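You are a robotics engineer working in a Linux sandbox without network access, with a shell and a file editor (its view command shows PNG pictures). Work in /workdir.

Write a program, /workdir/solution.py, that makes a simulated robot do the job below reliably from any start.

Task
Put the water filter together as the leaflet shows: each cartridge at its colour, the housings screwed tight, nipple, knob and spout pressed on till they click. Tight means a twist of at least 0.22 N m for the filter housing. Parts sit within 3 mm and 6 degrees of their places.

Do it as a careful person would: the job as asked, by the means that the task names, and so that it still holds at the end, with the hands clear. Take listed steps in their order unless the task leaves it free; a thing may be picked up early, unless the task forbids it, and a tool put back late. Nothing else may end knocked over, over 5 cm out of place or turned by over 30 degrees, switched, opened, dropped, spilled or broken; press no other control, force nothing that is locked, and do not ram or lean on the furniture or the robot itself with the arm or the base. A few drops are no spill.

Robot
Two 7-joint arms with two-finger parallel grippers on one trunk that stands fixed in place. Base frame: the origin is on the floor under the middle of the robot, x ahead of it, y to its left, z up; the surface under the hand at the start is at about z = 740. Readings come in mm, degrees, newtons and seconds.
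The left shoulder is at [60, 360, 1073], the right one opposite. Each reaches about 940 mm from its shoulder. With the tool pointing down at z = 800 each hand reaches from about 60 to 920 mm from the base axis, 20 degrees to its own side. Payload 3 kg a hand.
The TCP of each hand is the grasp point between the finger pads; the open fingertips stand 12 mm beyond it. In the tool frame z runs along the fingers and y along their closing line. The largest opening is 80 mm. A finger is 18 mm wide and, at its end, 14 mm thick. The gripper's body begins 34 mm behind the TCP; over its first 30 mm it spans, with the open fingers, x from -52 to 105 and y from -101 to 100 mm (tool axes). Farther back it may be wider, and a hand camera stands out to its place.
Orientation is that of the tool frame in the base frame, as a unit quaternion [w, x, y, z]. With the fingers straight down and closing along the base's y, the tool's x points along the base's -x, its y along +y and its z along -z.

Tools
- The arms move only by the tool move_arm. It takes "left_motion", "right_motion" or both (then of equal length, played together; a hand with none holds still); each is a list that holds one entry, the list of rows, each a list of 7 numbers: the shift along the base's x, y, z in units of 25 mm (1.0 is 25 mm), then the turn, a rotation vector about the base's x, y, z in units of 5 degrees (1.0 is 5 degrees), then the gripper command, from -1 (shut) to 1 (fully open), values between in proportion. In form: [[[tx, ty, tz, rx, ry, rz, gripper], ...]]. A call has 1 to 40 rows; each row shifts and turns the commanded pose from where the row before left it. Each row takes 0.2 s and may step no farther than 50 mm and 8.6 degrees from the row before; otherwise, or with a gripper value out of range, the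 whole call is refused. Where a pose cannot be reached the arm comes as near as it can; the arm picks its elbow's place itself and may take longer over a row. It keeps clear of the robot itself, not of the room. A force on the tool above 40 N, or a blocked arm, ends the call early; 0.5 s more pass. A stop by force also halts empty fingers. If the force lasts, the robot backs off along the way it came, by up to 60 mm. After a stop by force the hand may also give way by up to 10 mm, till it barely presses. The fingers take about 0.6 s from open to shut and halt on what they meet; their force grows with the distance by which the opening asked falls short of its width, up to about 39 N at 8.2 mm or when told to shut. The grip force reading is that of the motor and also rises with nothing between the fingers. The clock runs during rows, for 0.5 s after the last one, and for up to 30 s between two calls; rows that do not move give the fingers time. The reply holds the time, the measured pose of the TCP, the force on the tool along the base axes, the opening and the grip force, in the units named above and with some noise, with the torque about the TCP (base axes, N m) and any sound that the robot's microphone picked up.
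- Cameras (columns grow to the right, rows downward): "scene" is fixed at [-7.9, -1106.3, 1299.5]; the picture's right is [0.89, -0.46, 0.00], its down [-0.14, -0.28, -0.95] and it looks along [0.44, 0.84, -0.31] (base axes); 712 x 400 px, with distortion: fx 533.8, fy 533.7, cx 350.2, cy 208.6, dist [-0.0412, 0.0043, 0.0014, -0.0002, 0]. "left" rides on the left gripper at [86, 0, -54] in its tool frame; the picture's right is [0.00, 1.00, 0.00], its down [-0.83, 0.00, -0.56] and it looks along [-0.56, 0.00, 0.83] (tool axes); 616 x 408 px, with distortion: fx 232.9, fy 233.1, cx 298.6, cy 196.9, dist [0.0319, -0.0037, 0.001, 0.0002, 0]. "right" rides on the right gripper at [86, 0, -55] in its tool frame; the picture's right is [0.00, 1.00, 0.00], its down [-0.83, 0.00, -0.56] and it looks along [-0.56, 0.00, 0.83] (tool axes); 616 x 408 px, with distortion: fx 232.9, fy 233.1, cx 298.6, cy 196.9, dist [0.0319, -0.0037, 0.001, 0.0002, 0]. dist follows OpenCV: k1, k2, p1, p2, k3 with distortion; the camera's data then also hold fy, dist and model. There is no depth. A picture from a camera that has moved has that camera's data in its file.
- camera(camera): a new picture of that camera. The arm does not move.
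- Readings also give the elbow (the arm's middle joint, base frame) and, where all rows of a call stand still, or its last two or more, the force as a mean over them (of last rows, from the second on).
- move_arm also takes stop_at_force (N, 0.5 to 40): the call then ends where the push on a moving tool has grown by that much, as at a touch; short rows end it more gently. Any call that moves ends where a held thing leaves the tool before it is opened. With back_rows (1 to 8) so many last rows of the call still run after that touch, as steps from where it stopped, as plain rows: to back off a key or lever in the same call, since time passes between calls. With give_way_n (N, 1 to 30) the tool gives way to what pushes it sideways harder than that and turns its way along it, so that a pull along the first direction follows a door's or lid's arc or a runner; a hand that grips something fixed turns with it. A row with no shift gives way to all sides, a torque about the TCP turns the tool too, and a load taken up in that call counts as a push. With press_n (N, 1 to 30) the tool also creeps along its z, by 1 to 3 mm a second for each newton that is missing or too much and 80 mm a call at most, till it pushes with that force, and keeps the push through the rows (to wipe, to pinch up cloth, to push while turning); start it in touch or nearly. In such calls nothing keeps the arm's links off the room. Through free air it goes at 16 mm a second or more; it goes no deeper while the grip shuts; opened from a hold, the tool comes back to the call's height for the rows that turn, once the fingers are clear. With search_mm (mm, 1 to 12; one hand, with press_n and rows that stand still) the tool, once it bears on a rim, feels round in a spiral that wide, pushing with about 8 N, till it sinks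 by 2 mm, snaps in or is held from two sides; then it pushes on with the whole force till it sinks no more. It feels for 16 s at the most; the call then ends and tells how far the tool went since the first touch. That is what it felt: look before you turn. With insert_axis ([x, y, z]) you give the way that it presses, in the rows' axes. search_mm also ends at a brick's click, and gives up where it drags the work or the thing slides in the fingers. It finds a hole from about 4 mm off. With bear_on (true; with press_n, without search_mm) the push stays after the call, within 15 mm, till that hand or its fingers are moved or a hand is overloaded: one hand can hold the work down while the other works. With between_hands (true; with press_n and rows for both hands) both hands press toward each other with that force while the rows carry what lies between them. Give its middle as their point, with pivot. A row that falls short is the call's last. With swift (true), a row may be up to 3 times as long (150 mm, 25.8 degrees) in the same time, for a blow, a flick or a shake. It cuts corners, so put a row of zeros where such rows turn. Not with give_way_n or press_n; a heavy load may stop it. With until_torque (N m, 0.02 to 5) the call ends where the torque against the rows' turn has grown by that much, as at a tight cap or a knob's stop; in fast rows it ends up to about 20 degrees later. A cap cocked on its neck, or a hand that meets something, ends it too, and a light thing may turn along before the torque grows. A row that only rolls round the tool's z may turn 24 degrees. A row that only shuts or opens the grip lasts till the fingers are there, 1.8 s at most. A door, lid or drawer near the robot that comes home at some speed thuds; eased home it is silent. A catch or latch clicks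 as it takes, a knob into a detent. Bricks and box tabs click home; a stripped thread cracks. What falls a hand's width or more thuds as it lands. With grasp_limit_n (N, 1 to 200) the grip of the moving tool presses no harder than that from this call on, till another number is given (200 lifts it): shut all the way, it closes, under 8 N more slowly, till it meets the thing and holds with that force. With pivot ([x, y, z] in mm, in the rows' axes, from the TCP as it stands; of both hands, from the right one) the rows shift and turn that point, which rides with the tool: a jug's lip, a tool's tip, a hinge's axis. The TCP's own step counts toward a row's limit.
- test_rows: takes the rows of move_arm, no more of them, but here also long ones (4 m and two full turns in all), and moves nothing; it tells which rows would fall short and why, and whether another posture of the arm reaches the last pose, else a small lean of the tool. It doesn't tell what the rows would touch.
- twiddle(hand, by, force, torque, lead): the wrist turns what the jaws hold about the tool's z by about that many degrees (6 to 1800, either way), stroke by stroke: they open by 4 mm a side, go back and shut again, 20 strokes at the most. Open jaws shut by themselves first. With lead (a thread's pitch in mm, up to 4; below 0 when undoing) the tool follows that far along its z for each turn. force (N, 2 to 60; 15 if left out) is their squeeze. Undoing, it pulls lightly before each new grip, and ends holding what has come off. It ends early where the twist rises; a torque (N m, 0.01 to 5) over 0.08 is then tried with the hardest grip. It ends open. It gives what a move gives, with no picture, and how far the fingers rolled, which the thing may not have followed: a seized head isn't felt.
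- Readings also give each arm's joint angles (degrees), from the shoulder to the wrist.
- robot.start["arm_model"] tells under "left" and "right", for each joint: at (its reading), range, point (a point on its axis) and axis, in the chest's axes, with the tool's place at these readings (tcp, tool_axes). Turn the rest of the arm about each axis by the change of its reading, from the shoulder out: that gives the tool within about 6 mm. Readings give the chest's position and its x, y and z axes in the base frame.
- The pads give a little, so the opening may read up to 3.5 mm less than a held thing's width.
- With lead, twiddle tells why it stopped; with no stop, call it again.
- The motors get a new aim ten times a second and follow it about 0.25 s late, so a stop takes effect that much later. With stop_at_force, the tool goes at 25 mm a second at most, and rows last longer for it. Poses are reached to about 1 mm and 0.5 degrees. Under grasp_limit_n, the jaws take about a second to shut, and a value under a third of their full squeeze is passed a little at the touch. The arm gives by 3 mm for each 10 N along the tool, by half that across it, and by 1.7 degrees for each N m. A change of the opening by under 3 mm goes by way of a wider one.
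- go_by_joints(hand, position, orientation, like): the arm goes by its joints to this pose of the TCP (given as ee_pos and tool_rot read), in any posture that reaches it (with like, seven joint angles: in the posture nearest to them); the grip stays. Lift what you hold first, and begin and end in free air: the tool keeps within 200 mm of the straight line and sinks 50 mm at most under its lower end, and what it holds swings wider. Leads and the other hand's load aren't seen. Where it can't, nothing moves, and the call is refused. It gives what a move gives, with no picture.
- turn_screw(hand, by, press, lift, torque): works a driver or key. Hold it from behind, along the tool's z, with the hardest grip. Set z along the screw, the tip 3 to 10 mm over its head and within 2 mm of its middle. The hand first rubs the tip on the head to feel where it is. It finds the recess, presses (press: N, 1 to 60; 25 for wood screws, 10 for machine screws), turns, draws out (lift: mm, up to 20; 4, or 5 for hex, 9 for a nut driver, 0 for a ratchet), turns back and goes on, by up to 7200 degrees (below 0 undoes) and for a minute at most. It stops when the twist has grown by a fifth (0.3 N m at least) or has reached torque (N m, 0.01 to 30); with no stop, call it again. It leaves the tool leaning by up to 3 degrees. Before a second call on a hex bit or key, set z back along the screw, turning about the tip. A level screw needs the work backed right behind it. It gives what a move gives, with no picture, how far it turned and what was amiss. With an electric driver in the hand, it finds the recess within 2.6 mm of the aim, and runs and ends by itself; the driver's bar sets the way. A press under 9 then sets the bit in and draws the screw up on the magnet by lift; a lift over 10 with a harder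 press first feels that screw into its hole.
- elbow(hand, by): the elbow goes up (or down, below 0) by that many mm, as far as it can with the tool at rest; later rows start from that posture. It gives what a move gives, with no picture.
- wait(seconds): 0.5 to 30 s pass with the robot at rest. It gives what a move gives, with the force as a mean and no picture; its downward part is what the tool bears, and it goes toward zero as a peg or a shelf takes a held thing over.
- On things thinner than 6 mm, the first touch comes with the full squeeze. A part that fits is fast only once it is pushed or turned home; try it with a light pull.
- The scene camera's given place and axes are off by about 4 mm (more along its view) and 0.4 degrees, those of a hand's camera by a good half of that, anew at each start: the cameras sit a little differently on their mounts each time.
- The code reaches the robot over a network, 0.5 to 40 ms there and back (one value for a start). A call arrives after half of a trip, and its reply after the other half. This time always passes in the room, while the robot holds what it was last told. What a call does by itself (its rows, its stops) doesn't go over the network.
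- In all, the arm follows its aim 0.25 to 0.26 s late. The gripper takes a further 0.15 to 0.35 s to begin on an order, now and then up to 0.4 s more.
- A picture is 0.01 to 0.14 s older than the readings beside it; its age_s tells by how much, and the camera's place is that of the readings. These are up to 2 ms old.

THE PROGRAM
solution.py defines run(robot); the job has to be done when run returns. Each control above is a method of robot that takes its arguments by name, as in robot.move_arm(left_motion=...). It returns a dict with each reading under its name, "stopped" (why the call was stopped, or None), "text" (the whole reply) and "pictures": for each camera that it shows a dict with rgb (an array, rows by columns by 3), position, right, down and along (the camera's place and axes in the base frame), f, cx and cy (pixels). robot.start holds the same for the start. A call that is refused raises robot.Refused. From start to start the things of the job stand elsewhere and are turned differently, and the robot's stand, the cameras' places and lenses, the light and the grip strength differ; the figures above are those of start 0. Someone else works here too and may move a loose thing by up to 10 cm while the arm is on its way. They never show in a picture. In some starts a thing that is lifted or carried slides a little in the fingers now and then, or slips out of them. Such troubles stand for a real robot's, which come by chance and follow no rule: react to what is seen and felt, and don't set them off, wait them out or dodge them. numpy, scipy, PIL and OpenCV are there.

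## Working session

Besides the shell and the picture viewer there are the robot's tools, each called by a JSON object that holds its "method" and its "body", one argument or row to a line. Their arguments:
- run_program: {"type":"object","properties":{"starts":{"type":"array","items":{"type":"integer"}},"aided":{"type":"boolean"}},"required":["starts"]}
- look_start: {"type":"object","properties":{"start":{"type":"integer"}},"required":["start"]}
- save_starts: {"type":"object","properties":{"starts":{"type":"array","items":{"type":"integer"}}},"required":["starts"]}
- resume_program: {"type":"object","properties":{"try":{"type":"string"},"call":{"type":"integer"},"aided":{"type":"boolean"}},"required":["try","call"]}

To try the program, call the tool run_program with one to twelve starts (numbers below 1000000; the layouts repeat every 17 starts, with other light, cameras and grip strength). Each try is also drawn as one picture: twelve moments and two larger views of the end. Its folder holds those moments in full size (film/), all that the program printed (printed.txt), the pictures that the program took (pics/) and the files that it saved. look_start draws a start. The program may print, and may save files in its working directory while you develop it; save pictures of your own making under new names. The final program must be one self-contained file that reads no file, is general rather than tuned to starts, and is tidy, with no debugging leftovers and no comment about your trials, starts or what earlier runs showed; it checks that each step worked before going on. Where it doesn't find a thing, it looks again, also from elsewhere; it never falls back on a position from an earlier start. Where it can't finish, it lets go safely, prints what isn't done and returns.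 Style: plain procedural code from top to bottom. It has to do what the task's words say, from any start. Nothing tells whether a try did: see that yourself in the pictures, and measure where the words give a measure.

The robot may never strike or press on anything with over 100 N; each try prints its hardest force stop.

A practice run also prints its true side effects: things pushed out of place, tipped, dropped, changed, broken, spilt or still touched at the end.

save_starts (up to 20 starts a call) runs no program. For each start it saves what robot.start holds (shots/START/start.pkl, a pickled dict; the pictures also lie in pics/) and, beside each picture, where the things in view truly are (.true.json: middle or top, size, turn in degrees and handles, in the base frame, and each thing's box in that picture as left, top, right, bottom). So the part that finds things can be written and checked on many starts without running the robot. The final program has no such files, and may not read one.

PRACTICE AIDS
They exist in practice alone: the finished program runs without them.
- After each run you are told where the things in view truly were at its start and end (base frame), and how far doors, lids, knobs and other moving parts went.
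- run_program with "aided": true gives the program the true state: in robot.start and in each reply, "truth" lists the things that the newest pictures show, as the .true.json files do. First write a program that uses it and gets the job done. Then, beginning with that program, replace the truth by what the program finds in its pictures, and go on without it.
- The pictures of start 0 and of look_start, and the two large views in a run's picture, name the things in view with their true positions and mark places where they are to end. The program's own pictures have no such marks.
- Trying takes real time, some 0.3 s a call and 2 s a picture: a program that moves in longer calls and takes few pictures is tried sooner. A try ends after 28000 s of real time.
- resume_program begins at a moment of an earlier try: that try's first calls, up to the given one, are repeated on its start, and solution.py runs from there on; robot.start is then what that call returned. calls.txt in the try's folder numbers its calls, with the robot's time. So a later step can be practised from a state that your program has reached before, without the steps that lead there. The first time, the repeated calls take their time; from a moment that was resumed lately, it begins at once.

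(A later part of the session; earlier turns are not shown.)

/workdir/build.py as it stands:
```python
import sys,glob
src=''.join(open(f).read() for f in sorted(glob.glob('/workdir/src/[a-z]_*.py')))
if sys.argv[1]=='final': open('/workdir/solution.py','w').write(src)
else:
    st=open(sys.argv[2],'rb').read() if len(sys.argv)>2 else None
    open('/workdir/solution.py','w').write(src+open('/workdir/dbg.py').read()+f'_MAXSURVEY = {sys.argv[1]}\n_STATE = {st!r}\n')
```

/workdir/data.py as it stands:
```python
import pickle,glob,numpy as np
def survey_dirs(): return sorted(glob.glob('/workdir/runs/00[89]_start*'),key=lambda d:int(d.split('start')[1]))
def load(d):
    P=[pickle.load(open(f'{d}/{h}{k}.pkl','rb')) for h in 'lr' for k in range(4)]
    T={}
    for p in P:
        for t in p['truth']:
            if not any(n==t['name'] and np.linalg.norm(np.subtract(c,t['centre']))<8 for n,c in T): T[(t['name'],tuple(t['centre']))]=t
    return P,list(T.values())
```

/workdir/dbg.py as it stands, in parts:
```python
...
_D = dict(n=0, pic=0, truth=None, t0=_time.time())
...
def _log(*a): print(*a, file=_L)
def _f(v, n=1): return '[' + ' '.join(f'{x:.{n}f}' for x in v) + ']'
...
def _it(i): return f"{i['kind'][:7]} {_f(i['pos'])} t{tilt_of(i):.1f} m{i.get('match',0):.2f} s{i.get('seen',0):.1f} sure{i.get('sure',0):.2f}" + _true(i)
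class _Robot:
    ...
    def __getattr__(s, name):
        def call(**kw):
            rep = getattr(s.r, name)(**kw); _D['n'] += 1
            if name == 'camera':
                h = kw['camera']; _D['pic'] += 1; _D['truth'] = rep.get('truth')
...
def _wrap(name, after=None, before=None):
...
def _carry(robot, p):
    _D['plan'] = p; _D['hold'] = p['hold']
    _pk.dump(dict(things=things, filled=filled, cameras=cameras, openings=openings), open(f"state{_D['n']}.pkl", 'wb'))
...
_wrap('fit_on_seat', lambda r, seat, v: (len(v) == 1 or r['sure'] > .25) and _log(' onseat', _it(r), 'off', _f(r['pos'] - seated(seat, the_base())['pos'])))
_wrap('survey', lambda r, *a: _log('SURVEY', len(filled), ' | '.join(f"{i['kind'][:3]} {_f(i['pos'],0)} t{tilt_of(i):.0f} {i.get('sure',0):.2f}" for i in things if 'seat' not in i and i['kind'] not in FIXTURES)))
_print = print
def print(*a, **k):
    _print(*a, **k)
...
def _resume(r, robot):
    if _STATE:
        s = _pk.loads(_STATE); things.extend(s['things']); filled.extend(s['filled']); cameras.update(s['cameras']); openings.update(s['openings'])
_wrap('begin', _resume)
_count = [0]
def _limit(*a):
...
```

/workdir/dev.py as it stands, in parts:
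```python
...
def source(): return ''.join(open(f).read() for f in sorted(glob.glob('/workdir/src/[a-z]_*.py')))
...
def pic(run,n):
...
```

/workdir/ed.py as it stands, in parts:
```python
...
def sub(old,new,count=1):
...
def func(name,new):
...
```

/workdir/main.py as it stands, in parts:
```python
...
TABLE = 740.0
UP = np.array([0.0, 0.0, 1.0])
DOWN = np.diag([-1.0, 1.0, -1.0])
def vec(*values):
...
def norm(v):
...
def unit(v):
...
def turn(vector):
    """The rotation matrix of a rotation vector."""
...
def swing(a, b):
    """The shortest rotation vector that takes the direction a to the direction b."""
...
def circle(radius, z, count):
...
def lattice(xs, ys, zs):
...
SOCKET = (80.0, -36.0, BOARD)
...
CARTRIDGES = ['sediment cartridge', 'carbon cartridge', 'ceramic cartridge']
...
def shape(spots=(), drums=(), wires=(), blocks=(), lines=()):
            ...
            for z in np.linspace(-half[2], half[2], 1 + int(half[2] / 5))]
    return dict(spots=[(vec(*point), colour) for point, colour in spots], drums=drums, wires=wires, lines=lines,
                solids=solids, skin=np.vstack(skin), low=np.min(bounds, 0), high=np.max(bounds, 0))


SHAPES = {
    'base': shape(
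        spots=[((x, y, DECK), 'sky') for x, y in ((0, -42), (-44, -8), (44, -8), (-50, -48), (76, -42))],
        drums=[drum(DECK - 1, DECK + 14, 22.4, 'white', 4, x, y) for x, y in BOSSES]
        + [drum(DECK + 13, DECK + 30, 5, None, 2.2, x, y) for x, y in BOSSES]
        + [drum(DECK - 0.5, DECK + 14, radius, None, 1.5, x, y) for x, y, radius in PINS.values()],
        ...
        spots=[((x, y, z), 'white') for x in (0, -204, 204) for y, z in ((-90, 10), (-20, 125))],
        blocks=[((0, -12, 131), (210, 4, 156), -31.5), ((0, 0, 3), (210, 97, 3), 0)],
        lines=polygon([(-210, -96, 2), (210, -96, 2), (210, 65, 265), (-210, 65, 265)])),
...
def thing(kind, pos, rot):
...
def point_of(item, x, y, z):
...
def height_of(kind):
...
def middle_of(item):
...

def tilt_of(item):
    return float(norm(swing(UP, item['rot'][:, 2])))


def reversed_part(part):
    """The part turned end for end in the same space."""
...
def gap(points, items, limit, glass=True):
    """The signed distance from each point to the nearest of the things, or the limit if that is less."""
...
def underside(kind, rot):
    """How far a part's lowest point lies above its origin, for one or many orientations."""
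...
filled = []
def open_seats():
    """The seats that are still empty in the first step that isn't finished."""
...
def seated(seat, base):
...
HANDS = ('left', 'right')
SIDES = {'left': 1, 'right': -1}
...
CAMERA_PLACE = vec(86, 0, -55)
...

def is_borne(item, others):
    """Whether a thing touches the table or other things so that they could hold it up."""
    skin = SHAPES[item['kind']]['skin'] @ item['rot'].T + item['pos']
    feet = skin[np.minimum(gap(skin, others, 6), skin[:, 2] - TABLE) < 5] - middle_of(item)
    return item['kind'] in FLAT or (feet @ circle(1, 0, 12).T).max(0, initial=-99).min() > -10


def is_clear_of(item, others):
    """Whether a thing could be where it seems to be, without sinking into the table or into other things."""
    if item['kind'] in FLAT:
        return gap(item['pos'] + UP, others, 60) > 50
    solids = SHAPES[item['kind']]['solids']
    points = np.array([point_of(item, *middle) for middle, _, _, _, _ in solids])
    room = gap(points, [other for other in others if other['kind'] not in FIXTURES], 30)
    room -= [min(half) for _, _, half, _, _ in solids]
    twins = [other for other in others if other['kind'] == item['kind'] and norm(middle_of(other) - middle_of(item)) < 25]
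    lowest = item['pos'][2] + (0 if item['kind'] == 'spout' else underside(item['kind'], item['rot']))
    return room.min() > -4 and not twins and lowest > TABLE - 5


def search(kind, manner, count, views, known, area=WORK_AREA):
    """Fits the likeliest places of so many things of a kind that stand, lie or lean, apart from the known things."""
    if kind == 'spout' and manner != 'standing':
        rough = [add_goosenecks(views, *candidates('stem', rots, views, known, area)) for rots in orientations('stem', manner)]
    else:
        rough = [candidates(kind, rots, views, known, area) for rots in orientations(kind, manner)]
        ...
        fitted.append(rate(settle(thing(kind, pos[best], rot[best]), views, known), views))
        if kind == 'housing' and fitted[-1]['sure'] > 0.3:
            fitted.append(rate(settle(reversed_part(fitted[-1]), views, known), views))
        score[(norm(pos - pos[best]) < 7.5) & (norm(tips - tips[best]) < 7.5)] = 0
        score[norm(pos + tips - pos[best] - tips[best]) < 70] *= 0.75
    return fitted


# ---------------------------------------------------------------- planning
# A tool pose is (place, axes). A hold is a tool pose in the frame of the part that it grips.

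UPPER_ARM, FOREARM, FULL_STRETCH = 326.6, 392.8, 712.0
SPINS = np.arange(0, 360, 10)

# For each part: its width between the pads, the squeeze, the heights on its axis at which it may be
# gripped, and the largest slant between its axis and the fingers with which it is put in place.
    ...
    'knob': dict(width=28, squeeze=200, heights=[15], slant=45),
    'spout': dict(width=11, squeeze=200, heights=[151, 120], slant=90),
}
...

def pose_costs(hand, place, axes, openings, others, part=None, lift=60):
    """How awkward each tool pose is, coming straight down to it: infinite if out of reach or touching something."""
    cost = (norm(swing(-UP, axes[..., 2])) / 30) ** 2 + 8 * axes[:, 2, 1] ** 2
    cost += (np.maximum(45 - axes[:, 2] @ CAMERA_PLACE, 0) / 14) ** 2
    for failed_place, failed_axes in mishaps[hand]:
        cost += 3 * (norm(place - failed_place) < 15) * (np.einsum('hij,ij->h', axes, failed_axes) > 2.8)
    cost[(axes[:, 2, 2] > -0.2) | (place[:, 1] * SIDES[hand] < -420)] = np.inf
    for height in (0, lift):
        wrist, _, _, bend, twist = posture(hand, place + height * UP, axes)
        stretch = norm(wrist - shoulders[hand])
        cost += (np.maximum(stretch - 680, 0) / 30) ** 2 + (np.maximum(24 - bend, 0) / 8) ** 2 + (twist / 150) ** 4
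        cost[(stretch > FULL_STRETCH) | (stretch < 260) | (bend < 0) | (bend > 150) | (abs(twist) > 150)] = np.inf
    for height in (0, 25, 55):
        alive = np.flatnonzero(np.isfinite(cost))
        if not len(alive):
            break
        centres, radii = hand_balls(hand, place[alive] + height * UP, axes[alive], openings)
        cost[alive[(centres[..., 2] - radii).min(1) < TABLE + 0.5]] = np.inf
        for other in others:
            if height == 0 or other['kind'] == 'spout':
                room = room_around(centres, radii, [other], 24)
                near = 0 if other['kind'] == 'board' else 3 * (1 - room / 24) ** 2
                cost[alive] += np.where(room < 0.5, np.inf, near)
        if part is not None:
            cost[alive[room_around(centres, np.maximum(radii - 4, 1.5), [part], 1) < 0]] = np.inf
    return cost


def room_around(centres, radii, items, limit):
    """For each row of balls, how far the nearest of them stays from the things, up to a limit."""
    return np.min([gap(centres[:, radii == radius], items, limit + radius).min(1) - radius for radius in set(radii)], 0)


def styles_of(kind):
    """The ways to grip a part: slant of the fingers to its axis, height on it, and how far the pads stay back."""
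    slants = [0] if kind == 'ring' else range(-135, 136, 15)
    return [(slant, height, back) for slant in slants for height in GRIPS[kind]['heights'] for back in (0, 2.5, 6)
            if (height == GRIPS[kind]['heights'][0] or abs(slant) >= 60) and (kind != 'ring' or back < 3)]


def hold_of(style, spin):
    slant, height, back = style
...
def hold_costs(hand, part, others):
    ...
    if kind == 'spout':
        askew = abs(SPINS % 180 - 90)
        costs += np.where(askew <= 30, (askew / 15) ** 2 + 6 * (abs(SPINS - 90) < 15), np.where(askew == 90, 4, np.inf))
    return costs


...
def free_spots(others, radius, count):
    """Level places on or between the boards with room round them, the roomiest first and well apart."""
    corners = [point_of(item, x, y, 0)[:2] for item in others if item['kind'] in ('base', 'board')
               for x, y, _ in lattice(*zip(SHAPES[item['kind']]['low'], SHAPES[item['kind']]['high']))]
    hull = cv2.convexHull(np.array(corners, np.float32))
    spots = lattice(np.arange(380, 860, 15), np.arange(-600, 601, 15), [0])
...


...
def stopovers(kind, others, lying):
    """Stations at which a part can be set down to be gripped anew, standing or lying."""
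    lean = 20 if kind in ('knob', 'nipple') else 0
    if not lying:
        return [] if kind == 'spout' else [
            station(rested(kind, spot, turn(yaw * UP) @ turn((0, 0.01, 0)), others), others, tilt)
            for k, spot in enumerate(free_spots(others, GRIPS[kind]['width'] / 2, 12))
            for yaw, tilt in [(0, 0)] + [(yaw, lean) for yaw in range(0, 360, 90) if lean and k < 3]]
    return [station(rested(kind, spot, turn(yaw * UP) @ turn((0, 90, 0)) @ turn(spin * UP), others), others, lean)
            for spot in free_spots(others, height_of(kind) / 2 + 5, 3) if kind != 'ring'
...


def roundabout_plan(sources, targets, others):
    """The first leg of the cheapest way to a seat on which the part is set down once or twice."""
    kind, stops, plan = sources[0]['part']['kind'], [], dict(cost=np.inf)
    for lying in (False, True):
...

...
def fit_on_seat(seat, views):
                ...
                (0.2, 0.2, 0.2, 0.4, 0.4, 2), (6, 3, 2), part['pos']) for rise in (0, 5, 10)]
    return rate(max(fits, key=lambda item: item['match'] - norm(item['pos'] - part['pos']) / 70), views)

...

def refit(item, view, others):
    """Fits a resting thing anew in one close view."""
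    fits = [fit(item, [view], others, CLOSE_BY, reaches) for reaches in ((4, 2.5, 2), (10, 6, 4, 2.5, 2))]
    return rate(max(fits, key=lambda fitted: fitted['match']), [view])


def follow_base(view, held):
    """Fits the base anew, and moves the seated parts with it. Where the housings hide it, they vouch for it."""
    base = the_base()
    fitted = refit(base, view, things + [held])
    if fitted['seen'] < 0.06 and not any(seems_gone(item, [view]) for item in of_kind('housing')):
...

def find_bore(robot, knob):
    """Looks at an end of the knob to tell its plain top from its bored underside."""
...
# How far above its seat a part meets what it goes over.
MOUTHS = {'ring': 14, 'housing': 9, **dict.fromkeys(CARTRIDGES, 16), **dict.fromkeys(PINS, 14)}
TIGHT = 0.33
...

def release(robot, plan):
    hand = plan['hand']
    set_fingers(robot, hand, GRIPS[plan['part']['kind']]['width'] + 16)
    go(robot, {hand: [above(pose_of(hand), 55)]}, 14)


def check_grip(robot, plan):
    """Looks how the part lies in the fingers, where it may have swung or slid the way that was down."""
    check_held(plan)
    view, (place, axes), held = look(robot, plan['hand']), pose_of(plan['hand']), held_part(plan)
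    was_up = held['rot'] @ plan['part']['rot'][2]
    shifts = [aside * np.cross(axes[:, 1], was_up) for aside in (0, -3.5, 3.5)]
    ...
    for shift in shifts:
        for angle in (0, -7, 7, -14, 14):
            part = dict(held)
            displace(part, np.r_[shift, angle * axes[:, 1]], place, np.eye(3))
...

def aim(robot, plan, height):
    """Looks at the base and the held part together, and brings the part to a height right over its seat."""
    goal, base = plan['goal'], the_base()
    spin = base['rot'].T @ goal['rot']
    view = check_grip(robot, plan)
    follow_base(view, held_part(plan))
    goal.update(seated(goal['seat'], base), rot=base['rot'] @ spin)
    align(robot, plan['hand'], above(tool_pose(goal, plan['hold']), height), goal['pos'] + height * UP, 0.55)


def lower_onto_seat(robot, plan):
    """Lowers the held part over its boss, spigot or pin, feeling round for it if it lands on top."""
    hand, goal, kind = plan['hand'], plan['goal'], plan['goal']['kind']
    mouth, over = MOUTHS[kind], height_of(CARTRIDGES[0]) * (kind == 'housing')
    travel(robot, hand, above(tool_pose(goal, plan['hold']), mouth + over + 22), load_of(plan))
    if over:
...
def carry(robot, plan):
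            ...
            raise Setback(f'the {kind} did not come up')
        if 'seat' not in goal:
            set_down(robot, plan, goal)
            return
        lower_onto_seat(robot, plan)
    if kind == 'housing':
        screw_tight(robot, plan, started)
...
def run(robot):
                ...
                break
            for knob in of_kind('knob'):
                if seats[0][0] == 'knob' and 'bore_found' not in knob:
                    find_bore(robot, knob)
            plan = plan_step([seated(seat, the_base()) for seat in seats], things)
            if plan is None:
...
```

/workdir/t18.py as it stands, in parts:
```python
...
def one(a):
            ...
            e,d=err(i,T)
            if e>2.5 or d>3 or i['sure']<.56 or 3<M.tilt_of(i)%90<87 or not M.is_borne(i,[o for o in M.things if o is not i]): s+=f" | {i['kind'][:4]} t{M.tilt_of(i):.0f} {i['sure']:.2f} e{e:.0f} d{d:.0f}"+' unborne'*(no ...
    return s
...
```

View /workdir/v/x.png

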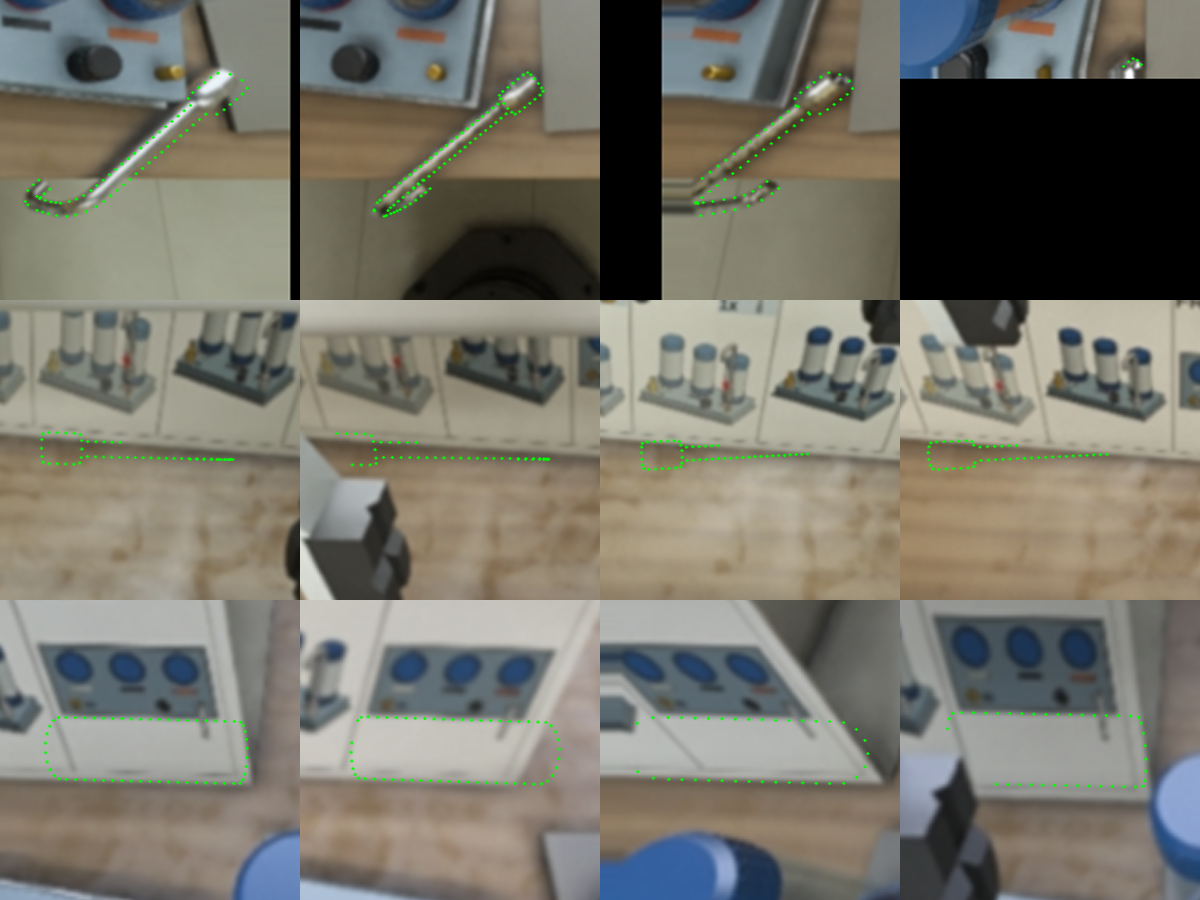

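```bash
cd /workdir && cat > e3.py <<'EOF'
from ed import *
sub("((0, -12, 131), (210, 4, 156), -31.5)","((0, 10.2, 117.4), (210, 30, 156), -31.5)")
func('is_borne','''
def is_borne(item, others):
    """Whether a thing touches the table or other things so that they could hold it up."""
    skin = skin_of(item)
    props = [other for other in others if other['kind'] != 'leaflet']
    feet = skin[np.minimum(gap(skin, props, 6), skin[:, 2] - TABLE) < 5]
    touches = np.vstack([feet, skin[gap(skin, others, 6) < 5]]) - middle_of(item)
    return item['kind'] in FLAT or (len(feet) > 0 and (touches @ circle(1, 0, 12).T).max(0).min() > -10)
''')
func('is_clear_of','''
def is_clear_of(item, others):
    """Whether a thing could be where it seems to be, without sinking into the table or into other things."""
    if item['kind'] in FLAT:
        return gap(item['pos'] + UP, others, 60) > 50
    room = gap(skin_of(item), [other for other in others if other['kind'] not in FIXTURES], 0)
    twins = [other for other in others if other['kind'] == item['kind'] and norm(middle_of(other) - middle_of(item)) < 15]
    lowest = item['pos'][2] + (0 if item['kind'] == 'spout' else underside(item['kind'], item['rot']))
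    return room.min() > -5 and not twins and lowest > TABLE - 5


def polish(item, views, others):
    """The best of a fit and of new fits from close by, since a fit may stick to the wrong edges."""
    starts = [item] + [reversed_part(item)] * (item['kind'] == 'housing')
    fits = [rate(settle(dict(start, pos=start['pos'] + shift), views, others), views)
            for start in starts for shift in np.vstack([np.eye(3), -np.eye(3)]) * 4.5]
    return max([item] + fits, key=lambda fitted: fitted['sure'])
''')
sub("""def tilt_of(item):""","""def skin_of(item):
    return SHAPES[item['kind']]['skin'] @ item['rot'].T + item['pos']


def tilt_of(item):""")
sub("""        if kind == 'housing' and fitted[-1]['sure'] > 0.3:
            fitted.append(rate(settle(reversed_part(fitted[-1]), views, known), views))
""","")
sub("""< 70] *= 0.75
    return fitted
""","""< 70] *= 0.75
    chosen = []
    for item in sorted(fitted, key=lambda item: -item['sure']):
        if item['sure'] > 0.3 and len(chosen) <= count and all(norm(middle_of(item) - middle_of(other)) > 15 for other in chosen):
            chosen.append(item if kind in FLAT or (item['sure'] > 0.7 and kind != 'housing') else polish(item, views, known))
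    return chosen + fitted
""")
# planning
func('pose_costs','''
def pose_costs(hand, place, axes, openings, others, part=None, lift=60):
    """How awkward each tool pose is, coming straight down to it: infinite if out of reach or touching something."""
    cost = (norm(swing(-UP, axes[..., 2])) / 30) ** 2 + 8 * axes[:, 2, 1] ** 2
    cost += (np.maximum(45 - axes[:, 2] @ CAMERA_PLACE, 0) / 14) ** 2
    for failed_place, failed_axes in mishaps[hand]:
        cost += 3 * (norm(place - failed_place) < 15) * (np.einsum('hij,ij->h', axes, failed_axes) > 2.8)
    cost[(axes[:, 2, 2] > -0.2) | (place[:, 1] * SIDES[hand] < -420)] = np.inf
    for height in (0, lift):
        wrist, _, _, bend, twist = posture(hand, place + height * UP, axes)
        stretch = norm(wrist - shoulders[hand])
        cost += (np.maximum(stretch - 680, 0) / 30) ** 2 + (np.maximum(24 - bend, 0) / 8) ** 2 + (twist / 150) ** 4
        cost[(stretch > FULL_STRETCH) | (stretch < 260) | (bend < 0) | (bend > 150) | (abs(twist) > 150)] = np.inf
    overhanging = [other['kind'] == 'spout' and norm(other['pos'] - place[0]) < 350 for other in others]
    room = np.full((len(others), len(place)), 24.0)
    for height in (0, 25, 55) + (85, 115, 145) * any(overhanging):
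        alive = np.flatnonzero(np.isfinite(cost))
        if not len(alive):
            break
        centres, radii = hand_balls(hand, place[alive] + height * UP, axes[alive], openings if height < 50 else (openings[-1], 80))
        cost[alive[(centres[..., 2] - radii).min(1) < TABLE + 0.5]] = np.inf
        for k, other in enumerate(others):
            if height in (0, 55) or overhanging[k]:
                room[k, alive] = np.minimum(room[k, alive], room_around(centres, radii, [other], 24))
        cost[room.min(0) < 0.5] = np.inf
        if part is not None and not (height and 'in_socket' in part):
            cost[alive[room_around(centres, np.maximum(radii - 4, 1.5), [part], 1) < 0]] = np.inf
    return cost + 3 * ((1 - room[[other['kind'] != 'board' for other in others]] / 24) ** 2).sum(0)
''')
func('room_around','''
def room_around(centres, radii, items, limit):
    """For each row of balls, how far the nearest of them stays from the things, up to a limit."""
    room = np.full(len(centres), float(limit))
    for radius in set(radii):
        points = centres[:, radii == radius]
        low, high = points.min((0, 1)) - radius - limit, points.max((0, 1)) + radius + limit
        close = [item for item in items if (corners_of(item).max(0) > low).all() and (corners_of(item).min(0) < high).all()]
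        room = np.minimum(room, gap(points, close, limit + radius).min(1) - radius)
    return room
''')
sub("""def tilt_of(item):""","""def corners_of(item):
    return SHAPES[item['kind']]['corners'] @ item['rot'].T + item['pos']


def tilt_of(item):""")
sub("""    return dict(spots=[(vec(*point), colour) for point, colour in spots], drums=drums, wires=wires, lines=lines,
                solids=solids, skin=np.vstack(skin), low=np.min(bounds, 0), high=np.max(bounds, 0))""",
"""    low, high = np.min(bounds, 0), np.max(bounds, 0)
    return dict(spots=[(vec(*point), colour) for point, colour in spots], drums=drums, wires=wires, lines=lines,
                solids=solids, skin=np.vstack(skin), low=low, high=high, corners=lattice(*zip(low, high)))""")
sub("""    corners = [point_of(item, x, y, 0)[:2] for item in others if item['kind'] in ('base', 'board')
               for x, y, _ in lattice(*zip(SHAPES[item['kind']]['low'], SHAPES[item['kind']]['high']))]
    hull = cv2.convexHull(np.array(corners, np.float32))""","""    corners = [corners_of(item)[:, :2] for item in others if item['kind'] in ('base', 'board')]
    hull = cv2.convexHull(np.vstack(corners).astype(np.float32))""")
sub("heights=[151, 120], slant=90)","heights=[151, 95, 60, 130], slant=45)")
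sub("""        return [] if kind == 'spout' else [
            station(rested(kind, spot, turn(yaw * UP) @ turn((0, 0.01, 0)), others), others, tilt)
            for k, spot in enumerate(free_spots(others, GRIPS[kind]['width'] / 2, 12))
            for yaw, tilt in [(0, 0)] + [(yaw, lean) for yaw in range(0, 360, 90) if lean and k < 3]]
""","""        return [station(rested(kind, spot, turn(yaw * UP) @ turn((0, 0.01, 0)), others), others, tilt)
                for k, spot in enumerate(free_spots(others, GRIPS[kind]['width'] / 2, 12))
                for yaw, tilt in [(0, 0)] + [(yaw, lean) for yaw in range(0, 360, 90) if lean and k < 3]]
""")
sub("""    if not lying:
""","""    if kind == 'spout' and not lying:
        stops = [station(thing(kind, point_of(socket, *SOCKET), turn(yaw * UP)), others)
                 for socket in others if socket['kind'] == 'socket' for yaw in range(0, 360, 30)]
        return [dict(stop, left_as=part, leave={hand: hold_costs(hand, part, others) for hand in HANDS})
                for stop in stops for part in [dict(stop['part'], in_socket=True)]]
    if not lying:
""")
sub('''"""Stations at which a part can be set down to be gripped anew, standing or lying."""''','''"""Stations at which a part can be set down to be gripped anew. The spout can only stand in its socket."""''')
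sub("""        askew = abs(SPINS % 180 - 90)
        costs += np.where(askew <= 30, (askew / 15) ** 2 + 6 * (abs(SPINS - 90) < 15), np.where(askew == 90, 4, np.inf))
""","""        askew = abs(SPINS % 180 - 90)
        at_bend = [height == grip['heights'][0] for _, height, _ in styles]
        costs[at_bend] += np.where(askew <= 30, (askew / 15) ** 2 + 6 * (abs(SPINS - 90) < 15), np.inf)
""")
# handling
func('release','''
def release(robot, plan):
    """Lets go and lifts the hand. The fingertips first come off the deck round a ring, or out from under the gooseneck."""
    hand, kind = plan['hand'], plan['part']['kind']
    if kind == 'ring':
        go(robot, {hand: [above(pose_of(hand), 1.5)]})
    set_fingers(robot, hand, GRIPS[kind]['width'] + 16)
    place, axes = pose_of(hand)
    clear = place - axes[:, 2] * 40 * (kind == 'spout' and axes[2, 2] > -0.6), axes
    go(robot, {hand: [clear, above(clear, 55)]}, 14)
''')
sub("""        for angle in (0, -7, 7, -14, 14):
""","""        for angle in (0, -7, 7, -14, 14) if 'seat' in plan['goal'] or 'in_socket' in plan['goal'] else (0,):
""")
func('aim','''
def aim(robot, plan, height):
    """Looks at the held part and its seat or socket together, and brings the part to a height right over that."""
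    goal, base = plan['goal'], the_base()
    spin = base['rot'].T @ goal['rot']
    view = check_grip(robot, plan)
    if 'seat' in goal:
        follow_base(view, held_part(plan))
        goal.update(seated(goal['seat'], base), rot=base['rot'] @ spin)
    else:
        socket = fit(of_kind('socket')[0], [view], [held_part(plan)], CLOSE_BY[:5] + (0.01,))
        goal['pos'] = point_of(socket, *SOCKET)
    align(robot, plan['hand'], above(tool_pose(goal, plan['hold']), height), goal['pos'] + height * UP, 0.55)
''')
sub("""    \"\"\"Lowers the held part over its boss, spigot or pin, feeling round for it if it lands on top.\"\"\"""","""    \"\"\"Lowers the held part over its boss, spigot or pin, or into the socket, feeling round if it lands on top.\"\"\"""")
sub("""    mouth, over = MOUTHS[kind], height_of(CARTRIDGES[0]) * (kind == 'housing')
""","""    mouth = MOUTHS[kind if 'seat' in goal else 'socket']
    over = height_of(CARTRIDGES[0]) * (kind == 'housing')
""")
sub("MOUTHS = {'ring': 14, 'housing': 9, ","MOUTHS = {'ring': 14, 'housing': 9, 'socket': 27, ")
sub("""        if 'seat' not in goal:
            set_down(robot, plan, goal)
            return
        lower_onto_seat(robot, plan)
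""","""        if 'seat' not in goal and 'in_socket' not in goal:
            set_down(robot, plan, goal)
            return
        lower_onto_seat(robot, plan)
    if 'in_socket' in goal:
        release(robot, plan)
        things.append(thing(kind, goal['pos'], goal['rot']))
        return
""")
func('refit','''
def refit(item, view, others):
    """Fits a resting thing anew in one close view, also from places round it unless it is plainly where it was."""
    best = fit(item, [view], others, CLOSE_BY, (4, 2.5, 2))
    others = [other for other in others if other is not item]
    for shift in circle(4, 0, 6)[:-1] if best['match'] < 0.65 else ():
        fitted = fit(dict(item, pos=item['pos'] + shift), [view], others, CLOSE_BY, (7, 5, 4, 2.5, 2))
        best = fitted if fitted['match'] > best['match'] + 0.02 else best
    return rate(best, [view])
''')
EOF
python3 e3.py; export OMP_NUM_THREADS=1; cat > t19.py <<'EOF'
from dev import *
from t18 import err
run,n=sys.argv[1],int(sys.argv[2]); th,fl=pickle.load(open(f'v/sv_{run}_49.pkl','rb'))
views=[pic(run,k)[1] for k in range(n,n+8)]
sp=[i for i in th if i['kind']=='spout'][0]; th=[i for i in th if i is not sp]
t=time.time(); sp=M.polish(M.rate(M.settle(sp,views,th),views),views,th); print(time.time()-t,sp['pos'],sp['rot'][:,2],sp['match'],sp['seen'],sp['sure'],err(sp,[t for v in views for t in v['truth']]))
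for k in ('stem','spout'): print(k,M.edge_share(views,k,sp['pos'][None],sp['rot'][None],np.zeros(1,int)),np.array([M.colour_share(views,M.point_of(sp,*s),c) for s,c in M.SHAPES[k]['spots']]))
t=time.time(); pos,rot,sc=M.candidates('stem',M.orientations('stem','lying')[0],views,th,M.WORK_AREA); print(time.time()-t,len(sc))
def show(pos,rot,sc):
    o=np.argsort(-sc); near=(M.norm(pos[o]-sp['pos'])<10)&(rot[o][:,:,2]@sp['rot'][:,2]>.99); print('rank',np.flatnonzero(near)[:4],sc[o][near][:2],'top',[(pos[i].round().tolist(),round(sc[i],2)) for i in o[:600:100]])
show(pos,rot,sc); t=time.time(); show(*M.add_goosenecks(views,pos,rot,sc)); print(time.time()-t)
EOF
python3 t19.py 016_start22 49 & python3 t19.py 016_start22 73 > v/a.txt; wait; cat v/a.txt
```

```text
0.5602583885192871 [ 477.74 -190.65  755.51] [-0.62  0.78 -0.07] 0.5423082054769284 2.8502335459741714 0.4985769673754355 (np.float64(3.8711558349510247), 1.136618736735926)
stem [0.63] [0.86 0.86 0.81 0.86 0.86]
spout [0.66] [0.81 0.86 0.81 0.86 0.86 0.86]
7.743293046951294 44001
rank [ 0  1  8 11] [0.61 0.59] top [([479.0, -185.0, 751.0], np.float64(0.61)), ([808.0, -9.0, 751.0], np.float64(0.54)), ([830.0, -14.0, 751.0], np.float64(0.53)), ([487.0, -189.0, 751.0], np.float64(0.52)), ([804.0, -1.0, 759.0], np.float64(0.52)), ([824.0, -3.0, 759.0], np.float64(0.52))]
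rank [0 1 2 3] [0.63 0.63] top [([479.0, -189.0, 751.0], np.float64(0.63)), ([822.0, 130.0, 751.0], np.float64(0.59)), ([814.0, -130.0, 751.0], np.float64(0.58)), ([844.0, 181.0, 751.0], np.float64(0.57)), ([818.0, 134.0, 751.0], np.float64(0.57)), ([836.0, 93.0, 751.0], np.float64(0.57))]
1.0081861019134521
0.6236550807952881 [ 480.25 -189.97  747.53] [-0.62  0.78 -0.03] 0.47430050154100983 3.071319243939647 0.43859928865651693 (np.float64(4.054119805792763), 1.4421183688989743)
stem [0.69] [0.86 0.86 0.86 0.86 0.86]
spout [0.7] [0.86 0.86 0.89 0.89 0.89 0.86]
8.263818740844727 46001
rank [ 0  3  5 11] [0.64 0.61] top [([483.0, -189.0, 751.0], np.float64(0.64)), ([804.0, -145.0, 751.0], np.float64(0.58)), ([814.0, -98.0, 759.0], np.float64(0.57)), ([830.0, 202.0, 751.0], np.float64(0.57)), ([826.0, 190.0, 751.0], np.float64(0.56)), ([812.0, -9.0, 759.0], np.float64(0.56))]
rank [0 2 3 5] [0.67 0.64] top [([483.0, -189.0, 751.0], np.float64(0.67)), ([818.0, -174.0, 751.0], np.float64(0.61)), ([818.0, 158.0, 751.0], np.float64(0.6)), ([822.0, 118.0, 751.0], np.float64(0.6)), ([804.0, -77.0, 751.0], np.float64(0.6)), ([826.0, 194.0, 751.0], np.float64(0.59))]
1.0704755783081055
```

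```bash
cd /workdir && cat > e4.py <<'EOF'
from ed import *
func('find_bore','''
def bore_down(knob, views):
    """The knob with its bored end as its underside. The end that faces a camera best is plain or bored."""
    view = max(views, key=lambda view: abs(unit(view['eye'] - middle_of(knob)) @ knob['rot'][:, 2]))
    if (view['eye'] - middle_of(knob)) @ knob['rot'][:, 2] < 0:
        knob = reversed_part(knob)
    face = np.vstack([circle(radius, height_of('knob'), 12) for radius in (1.5, 3, 4.5, 7)])
    light = read_map(view, view['measures']['light'], face @ knob['rot'].T + knob['pos'])[0]
    uneven = np.std(light - face @ np.linalg.lstsq(face, light, rcond=None)[0])
    return reversed_part(knob) if uneven > 0.07 else knob


def needs_study(part):
    if 'studied' in part or 'seat' in part:
        return False
    askew = tilt_of(part) > 6 if part['kind'] == 'spout' else 1 < tilt_of(part) % 90 < 89
    return askew or part['kind'] == 'knob' or part.get('sure', 1) < 0.5


def study(robot, part):
    """Fits a part anew in two views from close by."""
    poses = [(middle_of(part) + height * UP, turn(yaw * UP) @ DOWN) for height in (60, 90, 140, 200, 260) for yaw in SPINS]
    places, axes = (np.array(column) for column in zip(*poses))
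    eyes = places + axes @ CAMERA_PLACE
    others = [other for other in things if other is not part]
    hidden = gap(np.linspace(middle_of(part), eyes, 40), others, 6).min(0) < 5
    facing = np.minimum(abs(unit(eyes - middle_of(part)) @ part['rot'][:, 2]), 0.75)
    merit = facing * (30 if part['kind'] == 'knob' else -3) - 20 * hidden - places[:, 2] / 30
    choices = []
    for hand in HANDS:
        for nearer in (0, 60, 120):
            spots = places + nearer * unit((shoulders[hand] - places) * vec(1, 1, 0))
            pair = [spots + side * axes[..., 1] for side in (-40, 40)]
            cost = sum(pose_costs(hand, spot, axes, (80,), things, lift=0) for spot in pair) - merit + nearer / 3
            choices.append((cost.min(), hand, [(spot[cost.argmin()], axes[cost.argmin()]) for spot in pair]))
    cost, hand, poses = min(choices, key=lambda choice: choice[0])
    part['studied'] = True
    if not np.isfinite(cost):
        return
    take_turn(robot, hand)
    views = []
    for pose in poses:
        travel(robot, hand, pose)
        views.append(look(robot, hand))
    fitted = polish(rate(settle(part, views, others), views), views, others)
    if fitted['sure'] < 0.35:
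        raise Setback(f"the {part['kind']} is no longer where it was")
    part.update(bore_down(fitted, views) if part['kind'] == 'knob' else fitted)
''')
sub("""            for knob in of_kind('knob'):
                if seats[0][0] == 'knob' and 'bore_found' not in knob:
                    find_bore(robot, knob)
""","""            for part in [part for part in things if part['kind'] in [seat[0] for seat in seats] and needs_study(part)]:
                study(robot, part)
""")
sub("""    return rate(max(fits, key=lambda item: item['match'] - norm(item['pos'] - part['pos']) / 70), views)""","""    return rate(max(fits, key=lambda item: item['match'] - norm(item['pos'] - part['pos']) / 70), views)""")
EOF
python3 e4.py; python3 - <<'EOF'
s=open('/workdir/dbg.py').read()
s=s.replace("""            rep = getattr(s.r, name)(**kw); _D['n'] += 1
""","""            drop = name == 'move_arm' and _D.pop('drop', False)
            if drop:
                key = 'left_motion' if 'left_motion' in kw else 'right_motion'; rows = kw[key][0]
                rows = rows[:max(3, min(len(rows) - 1, _RNG.randint(6, 17)))]
                for r in rows[-3:]: r[6] = (GRIPS[_D['plan']['part']['kind']]['width'] + 10) / 40 - 1
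                kw[key] = [rows]
            rep = getattr(s.r, name)(**kw); _D['n'] += 1
            if drop: rep['stopped'] = 'TESTDROP ' + _D['plan']['part']['kind']
""")
s=s.replace("""_print = print
""","""_RNG = np.random.RandomState(0); _dropped = {}
def _travel(robot, hand, pose, load=None):
    if load is not None and _D.get('fresh'):
        _D['fresh'] = False; k = _D['plan']['part']['kind'].split()[-1]; p, most = _DROPS.get(k, (0, 0))
        if _dropped.get(k, 0) < most and _RNG.rand() < p: _dropped[k] = _dropped.get(k, 0) + 1; _D['drop'] = True
_wrap('travel', before=_travel)
_wrap('study', lambda r, robot, part: _log(' study', _it(part), _f(part['rot'][:, 2], 2)))
_print = print
""")
s=s.replace("_D['plan'] = p; ","_D['plan'] = p; _D['fresh'] = True; ")
s=s.replace("""    if _STATE:
""","""    _RNG.seed(int(np.asarray(robot.start['pictures']['left']['rgb']).sum()) % 100000 if robot.start.get('pictures') and 'left' in robot.start['pictures'] else 1)
    if _STATE:
""")
s=s.replace("""_count = [0]""","""_count = [0]; _DROPS = {}""")
s=s.replace("""_wrap('survey', lambda r, *a: _log('SURVEY', len(filled), ' | '.join(f"{i['kind'][:3]} {_f(i['pos'],0)} t{tilt_of(i):.0f} {i.get('sure',0):.2f}" for i in things if 'seat' not in i and i['kind'] not in FIXTURES)))""",
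"""_wrap('survey', lambda r, *a: _log('SURVEY', len(filled), f"real{_time.time()-_D['t0']:.0f}", ' '.join('MISSING ' + k for k, c in COUNTS.items() if len(of_kind(k)) < c), ' | '.join(f"{i['kind'][:3]} {_f(i['pos'],0)} t{tilt_of(i):.0f} {i.get('sure',0):.2f}" for i in things if 'seat' not in i and i['kind'] in GRIPS)))""")
open('/workdir/dbg.py','w').write(s)
s=open('/workdir/build.py').read()
s=s.replace("import sys,glob","import sys,glob,os").replace("{st!r}\\n')","{st!r}\\n'+os.environ.get('X','')+'\\n')")
open('/workdir/build.py','w').write(s)
EOF
cat build.py; export OMP_NUM_THREADS=1; cat > t20.py <<'EOF'
# plan from a replayed survey
from dev import *
def d(h,pose):
    s=M.steer(h,pose); return f"{np.round(s[:3]).astype(int).tolist()} lean{np.hypot(*s[3:5]):.0f} yaw{s[5]:.0f}"
def plan():
    t0=time.time(); p=M.plan_step([M.seated(s,M.the_base()) for s in M.open_seats()],M.things)
    if p is None: return f'NO PLAN {time.time()-t0:.0f}s'
    a,b=M.tool_pose(p['part'],p['hold']),M.tool_pose(p['goal'],p['hold'])
    return f"{p['part']['kind'][:7]} {p['hand'][0]} c{p['cost']:.1f} {time.time()-t0:.0f}s t{M.tilt_of(p['part']):.0f} h{p['hold'][0][2]:.0f} {d(p['hand'],a)} -> {d(p['hand'],b)} t{M.tilt_of(p['goal']):.0f} {list(p['goal'])[3:]}"
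if __name__=='__main__':
  for a in sys.argv[1:]:
    th,fl=pickle.load(open('v/sv_%s_%s.pkl'%tuple(a.split(':')),'rb')); M.things[:]=th; M.filled[:]=fl; print(a,plan())
EOF
python3 t20.py 016_start22:49 016_start33:30
```

```text
import sys,glob,os
src=''.join(open(f).read() for f in sorted(glob.glob('/workdir/src/[a-z]_*.py')))
if sys.argv[1]=='final': open('/workdir/solution.py','w').write(src)
else:
    st=open(sys.argv[2],'rb').read() if len(sys.argv)>2 else None
    open('/workdir/solution.py','w').write(src+open('/workdir/dbg.py').read()+f'_MAXSURVEY = {sys.argv[1]}\n_STATE = {st!r}\n'+os.environ.get('X','')+'\n')
016_start22:49 NO PLAN 12s
016_start33:30 housing r c1.3 9s t0 h117 [763, -167, 865] lean0 yaw68 -> [686, 64, 895] lean0 yaw72 t0 ['seat']
```

```bash
cd /workdir && export OMP_NUM_THREADS=1; cat > t21.py <<'EOF'
from dev import *
th,fl=pickle.load(open('v/sv_016_start22_49.pkl','rb')); sp=[i for i in th if i['kind']=='spout'][0]; ot=[i for i in th if i is not sp]
print([i['kind'] for i in ot])
st=M.station(sp,ot); S=M.styles_of('spout')
def ok(c): return sorted({(S[i][0],S[i][1],int(M.SPINS[j])) for i,j in zip(*np.nonzero(c<12))})
print(ok(st['take']['right'])[:40]); 
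for s in M.stopovers('spout',ot,False)[::4]: print([x for x in ok(s['leave']['right']) if x[1]!=151][:20], s['take']['right'].min())
EOF
python3 t21.py
```

```text
['base', 'ring', 'ring', 'ring', 'carbon cartridge', 'ceramic cartridge', 'sediment cartridge', 'housing', 'housing', 'housing', 'nipple', 'knob', 'board', 'socket', 'board', 'racks', 'leaflet']
[]
[(60, 95, 0), (60, 95, 10), (60, 95, 20), (60, 95, 30), (60, 95, 40), (60, 95, 50), (60, 95, 60), (60, 95, 70), (60, 95, 80), (60, 95, 90), (60, 95, 100), (60, 95, 110), (60, 95, 120), (60, 95, 130), (60, 95, 320), (60, 95, 330), (60, 95, 340), (60, 95, 350), (60, 130, 0), (60, 130, 10)] 1.1501468169740887
[(60, 95, 0), (60, 95, 10), (60, 95, 110), (60, 95, 120), (60, 95, 130), (60, 95, 140), (60, 95, 150), (60, 95, 160), (60, 95, 170), (60, 95, 180), (60, 95, 190), (60, 95, 200), (60, 95, 210), (60, 95, 220), (60, 95, 320), (60, 95, 330), (60, 95, 340), (60, 95, 350), (60, 130, 0), (60, 130, 10)] 5.032375503279739e-05
[(60, 95, 0), (60, 95, 10), (60, 95, 20), (60, 95, 30), (60, 95, 40), (60, 95, 50), (60, 95, 60), (60, 95, 70), (60, 95, 80), (60, 95, 90), (60, 95, 100), (60, 95, 110), (60, 95, 120), (60, 95, 130), (60, 95, 140), (60, 95, 150), (60, 95, 160), (60, 95, 170), (60, 95, 180), (60, 95, 190)] 0.5654020730608946
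```

```bash
cd /workdir && export OMP_NUM_THREADS=1; cat > t21.py <<'EOF'
from dev import *
th,fl=pickle.load(open('v/sv_016_start22_49.pkl','rb')); sp=[i for i in th if i['kind']=='spout'][0]; ot=[i for i in th if i is not sp]
S=M.styles_of('spout')
def ok(c): return sorted({(S[i][0],S[i][1]) for i,j in zip(*np.nonzero(c<100))})
print(M.point_of(sp,0,0,151),sp['rot'])
for k in ('','base','knob','housing','knob housing','base knob housing'):
    st=M.station(sp,[o for o in ot if o['kind'] not in k.split()]); print(k,ok(st['take']['right']),ok(st['take']['left']))
EOF
python3 t21.py
```

```text
[383.62 -73.59 744.63] [[-0.78 -0.07 -0.63]
 [-0.63  0.04  0.78]
 [-0.03  1.   -0.08]]
 [] []
base [] []
knob [(105, 95)] [(105, 95)]
housing [] []
knob housing [(-105, 95), (105, 95)] [(-105, 95), (105, 95)]
base knob housing [(-105, 95), (-90, 60), (-90, 95), (-75, 60), (-75, 95), (-60, 60), (90, 60), (90, 95), (105, 95)] [(-105, 95), (-90, 60), (-90, 95), (-75, 60), (75, 60), (90, 60), (90, 95), (105, 95)]
```

```bash
cd /workdir && cat > e5.py <<'EOF'
from ed import *
func('styles_of','''
def styles_of(kind):
    """The ways to grip a part: slant of the fingers to its axis, height on it, and how far the pads stay back."""
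    slants = [0] if kind == 'ring' else range(-135, 136, 15)
    backs = {'ring': (0, 2.5), 'spout': (0, 3, 6, 8.5)}.get(kind, (0, 2.5, 6))
    return [(slant, height, back) for slant in slants for height in GRIPS[kind]['heights'] for back in backs
            if height == GRIPS[kind]['heights'][0] or abs(slant) >= 60]
''')
func('plan_step','''
def blocks(item, seat):
    """Whether a loose part is in the way of a part that comes down on a seat."""
    return gap(skin_of(item) - np.arange(0, 130, 4)[:, None, None] * UP, [seat], 3).min() < 2


def plan_step(seats, things):
    """The next carry toward filling one of the seats, or None. A part that is in the way is moved aside."""
    def without(item):
        return [other for other in things if other is not item]

    def best_plan(part, others, direct):
        sources = sources_of(part, others)
        targets = [station(seat, others) for seat in seats if seat['kind'] == part['kind']
                   and not any(blocks(item, seat) for item in loose if item is not part)]
        if direct or not targets or not any(np.isfinite(cost).any() for source in sources for cost in source['take'].values()):
            plan = min((carry_plan(source, target) for source in sources for target in targets), key=cost_of, default=NO_PLAN)
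        else:
            plan = roundabout_plan(sources, targets, others)
        by_base = gap(skin_of(part), [item for item in things if item['kind'] == 'base'], 30).min() < 20
        return dict(plan, loose=part, cost=plan['cost'] - 15 * by_base)

    loose = [item for item in things if item['kind'] in GRIPS and 'seat' not in item]
    wanted = [part for part in loose if any(seat['kind'] == part['kind'] for seat in seats)]
    plan = NO_PLAN
    for direct in (True, False):
        for part in wanted:
            if direct or plan['cost'] > 22:
                plan = min(plan, best_plan(part, without(part), direct), key=cost_of)
    if np.isfinite(plan['cost']):
        return plan
    busy = wanted + [seat for seat in seats if any(part['kind'] == seat['kind'] for part in wanted)]
    distances = [min((norm(middle_of(item) - middle_of(other)) for other in busy if other is not item), default=np.inf)
                 for item in loose]
    for k in np.argsort(distances):
        others = without(loose[k])
        stops = [stop for stop in stopovers(loose[k]['kind'], others, False)
                 if min(norm(middle_of(stop['part']) - middle_of(item)) for item in busy) > max(150, distances[k] + 40)
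                 ] if distances[k] < 190 else []
        plan = min((carry_plan(source, stop) for source in sources_of(loose[k], others) for stop in stops), key=cost_of, default=NO_PLAN)
        if np.isfinite(plan['cost']):
            return dict(plan, loose=loose[k])
    return None
''')
sub("SPINS = np.arange(0, 360, 10)\n","SPINS = np.arange(0, 360, 10)\nNO_PLAN = dict(cost=np.inf)\n")
sub("[], dict(cost=np.inf)","[], NO_PLAN")
EOF
python3 e5.py; export OMP_NUM_THREADS=1; python3 t20.py 016_start22:49 016_start33:30 016_start25:1;  timeout 400 python3 t18.py 016_start33:86:29 016_start23:1 016_start25:1 016_start35:1 016_start30:1 016_start32:1
```

```text
016_start22:49 NO PLAN 93s
016_start33:30 housing r c1.3 7s t0 h117 [763, -167, 865] lean0 yaw68 -> [686, 64, 895] lean0 yaw72 t0 ['seat']
016_start25:1 ring r c3.5 2s t0 h10 [472, 277, 767] lean0 yaw89 -> [614, 131, 781] lean0 yaw91 t0 ['seat']
016_start33:86:29 14s  | hous t153 0.49 e2 d127 | knob t0 0.79 e175 d0
016_start23:1 28s  | sedi t0 0.55 e1 d0
016_start25:1 23s 
016_start35:1 28s  | knob t74 0.76 e720 d12
016_start30:1 23s  | knob t23 0.81 e1 d1
016_start32:1 23s  | knob t21 0.83 e1 d2
```

```bash
cd /workdir && export OMP_NUM_THREADS=1; python3 vs.py 016_start33:86:kno 016_start35:1:kno 016_start33:86:hou
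```

```text
[ 672.92 -246.1   748.01] [0. 0. 1.] 0.8692728411584444 2.355309405978889
[790.   540.29 752.31] [0.18 0.95 0.27] 0.9713545618200189 0.9252997736393087
[632.13  25.85 864.5 ] [ 0.32 -0.32 -0.89] 0.5688631801612476 1.9857978915105143
```

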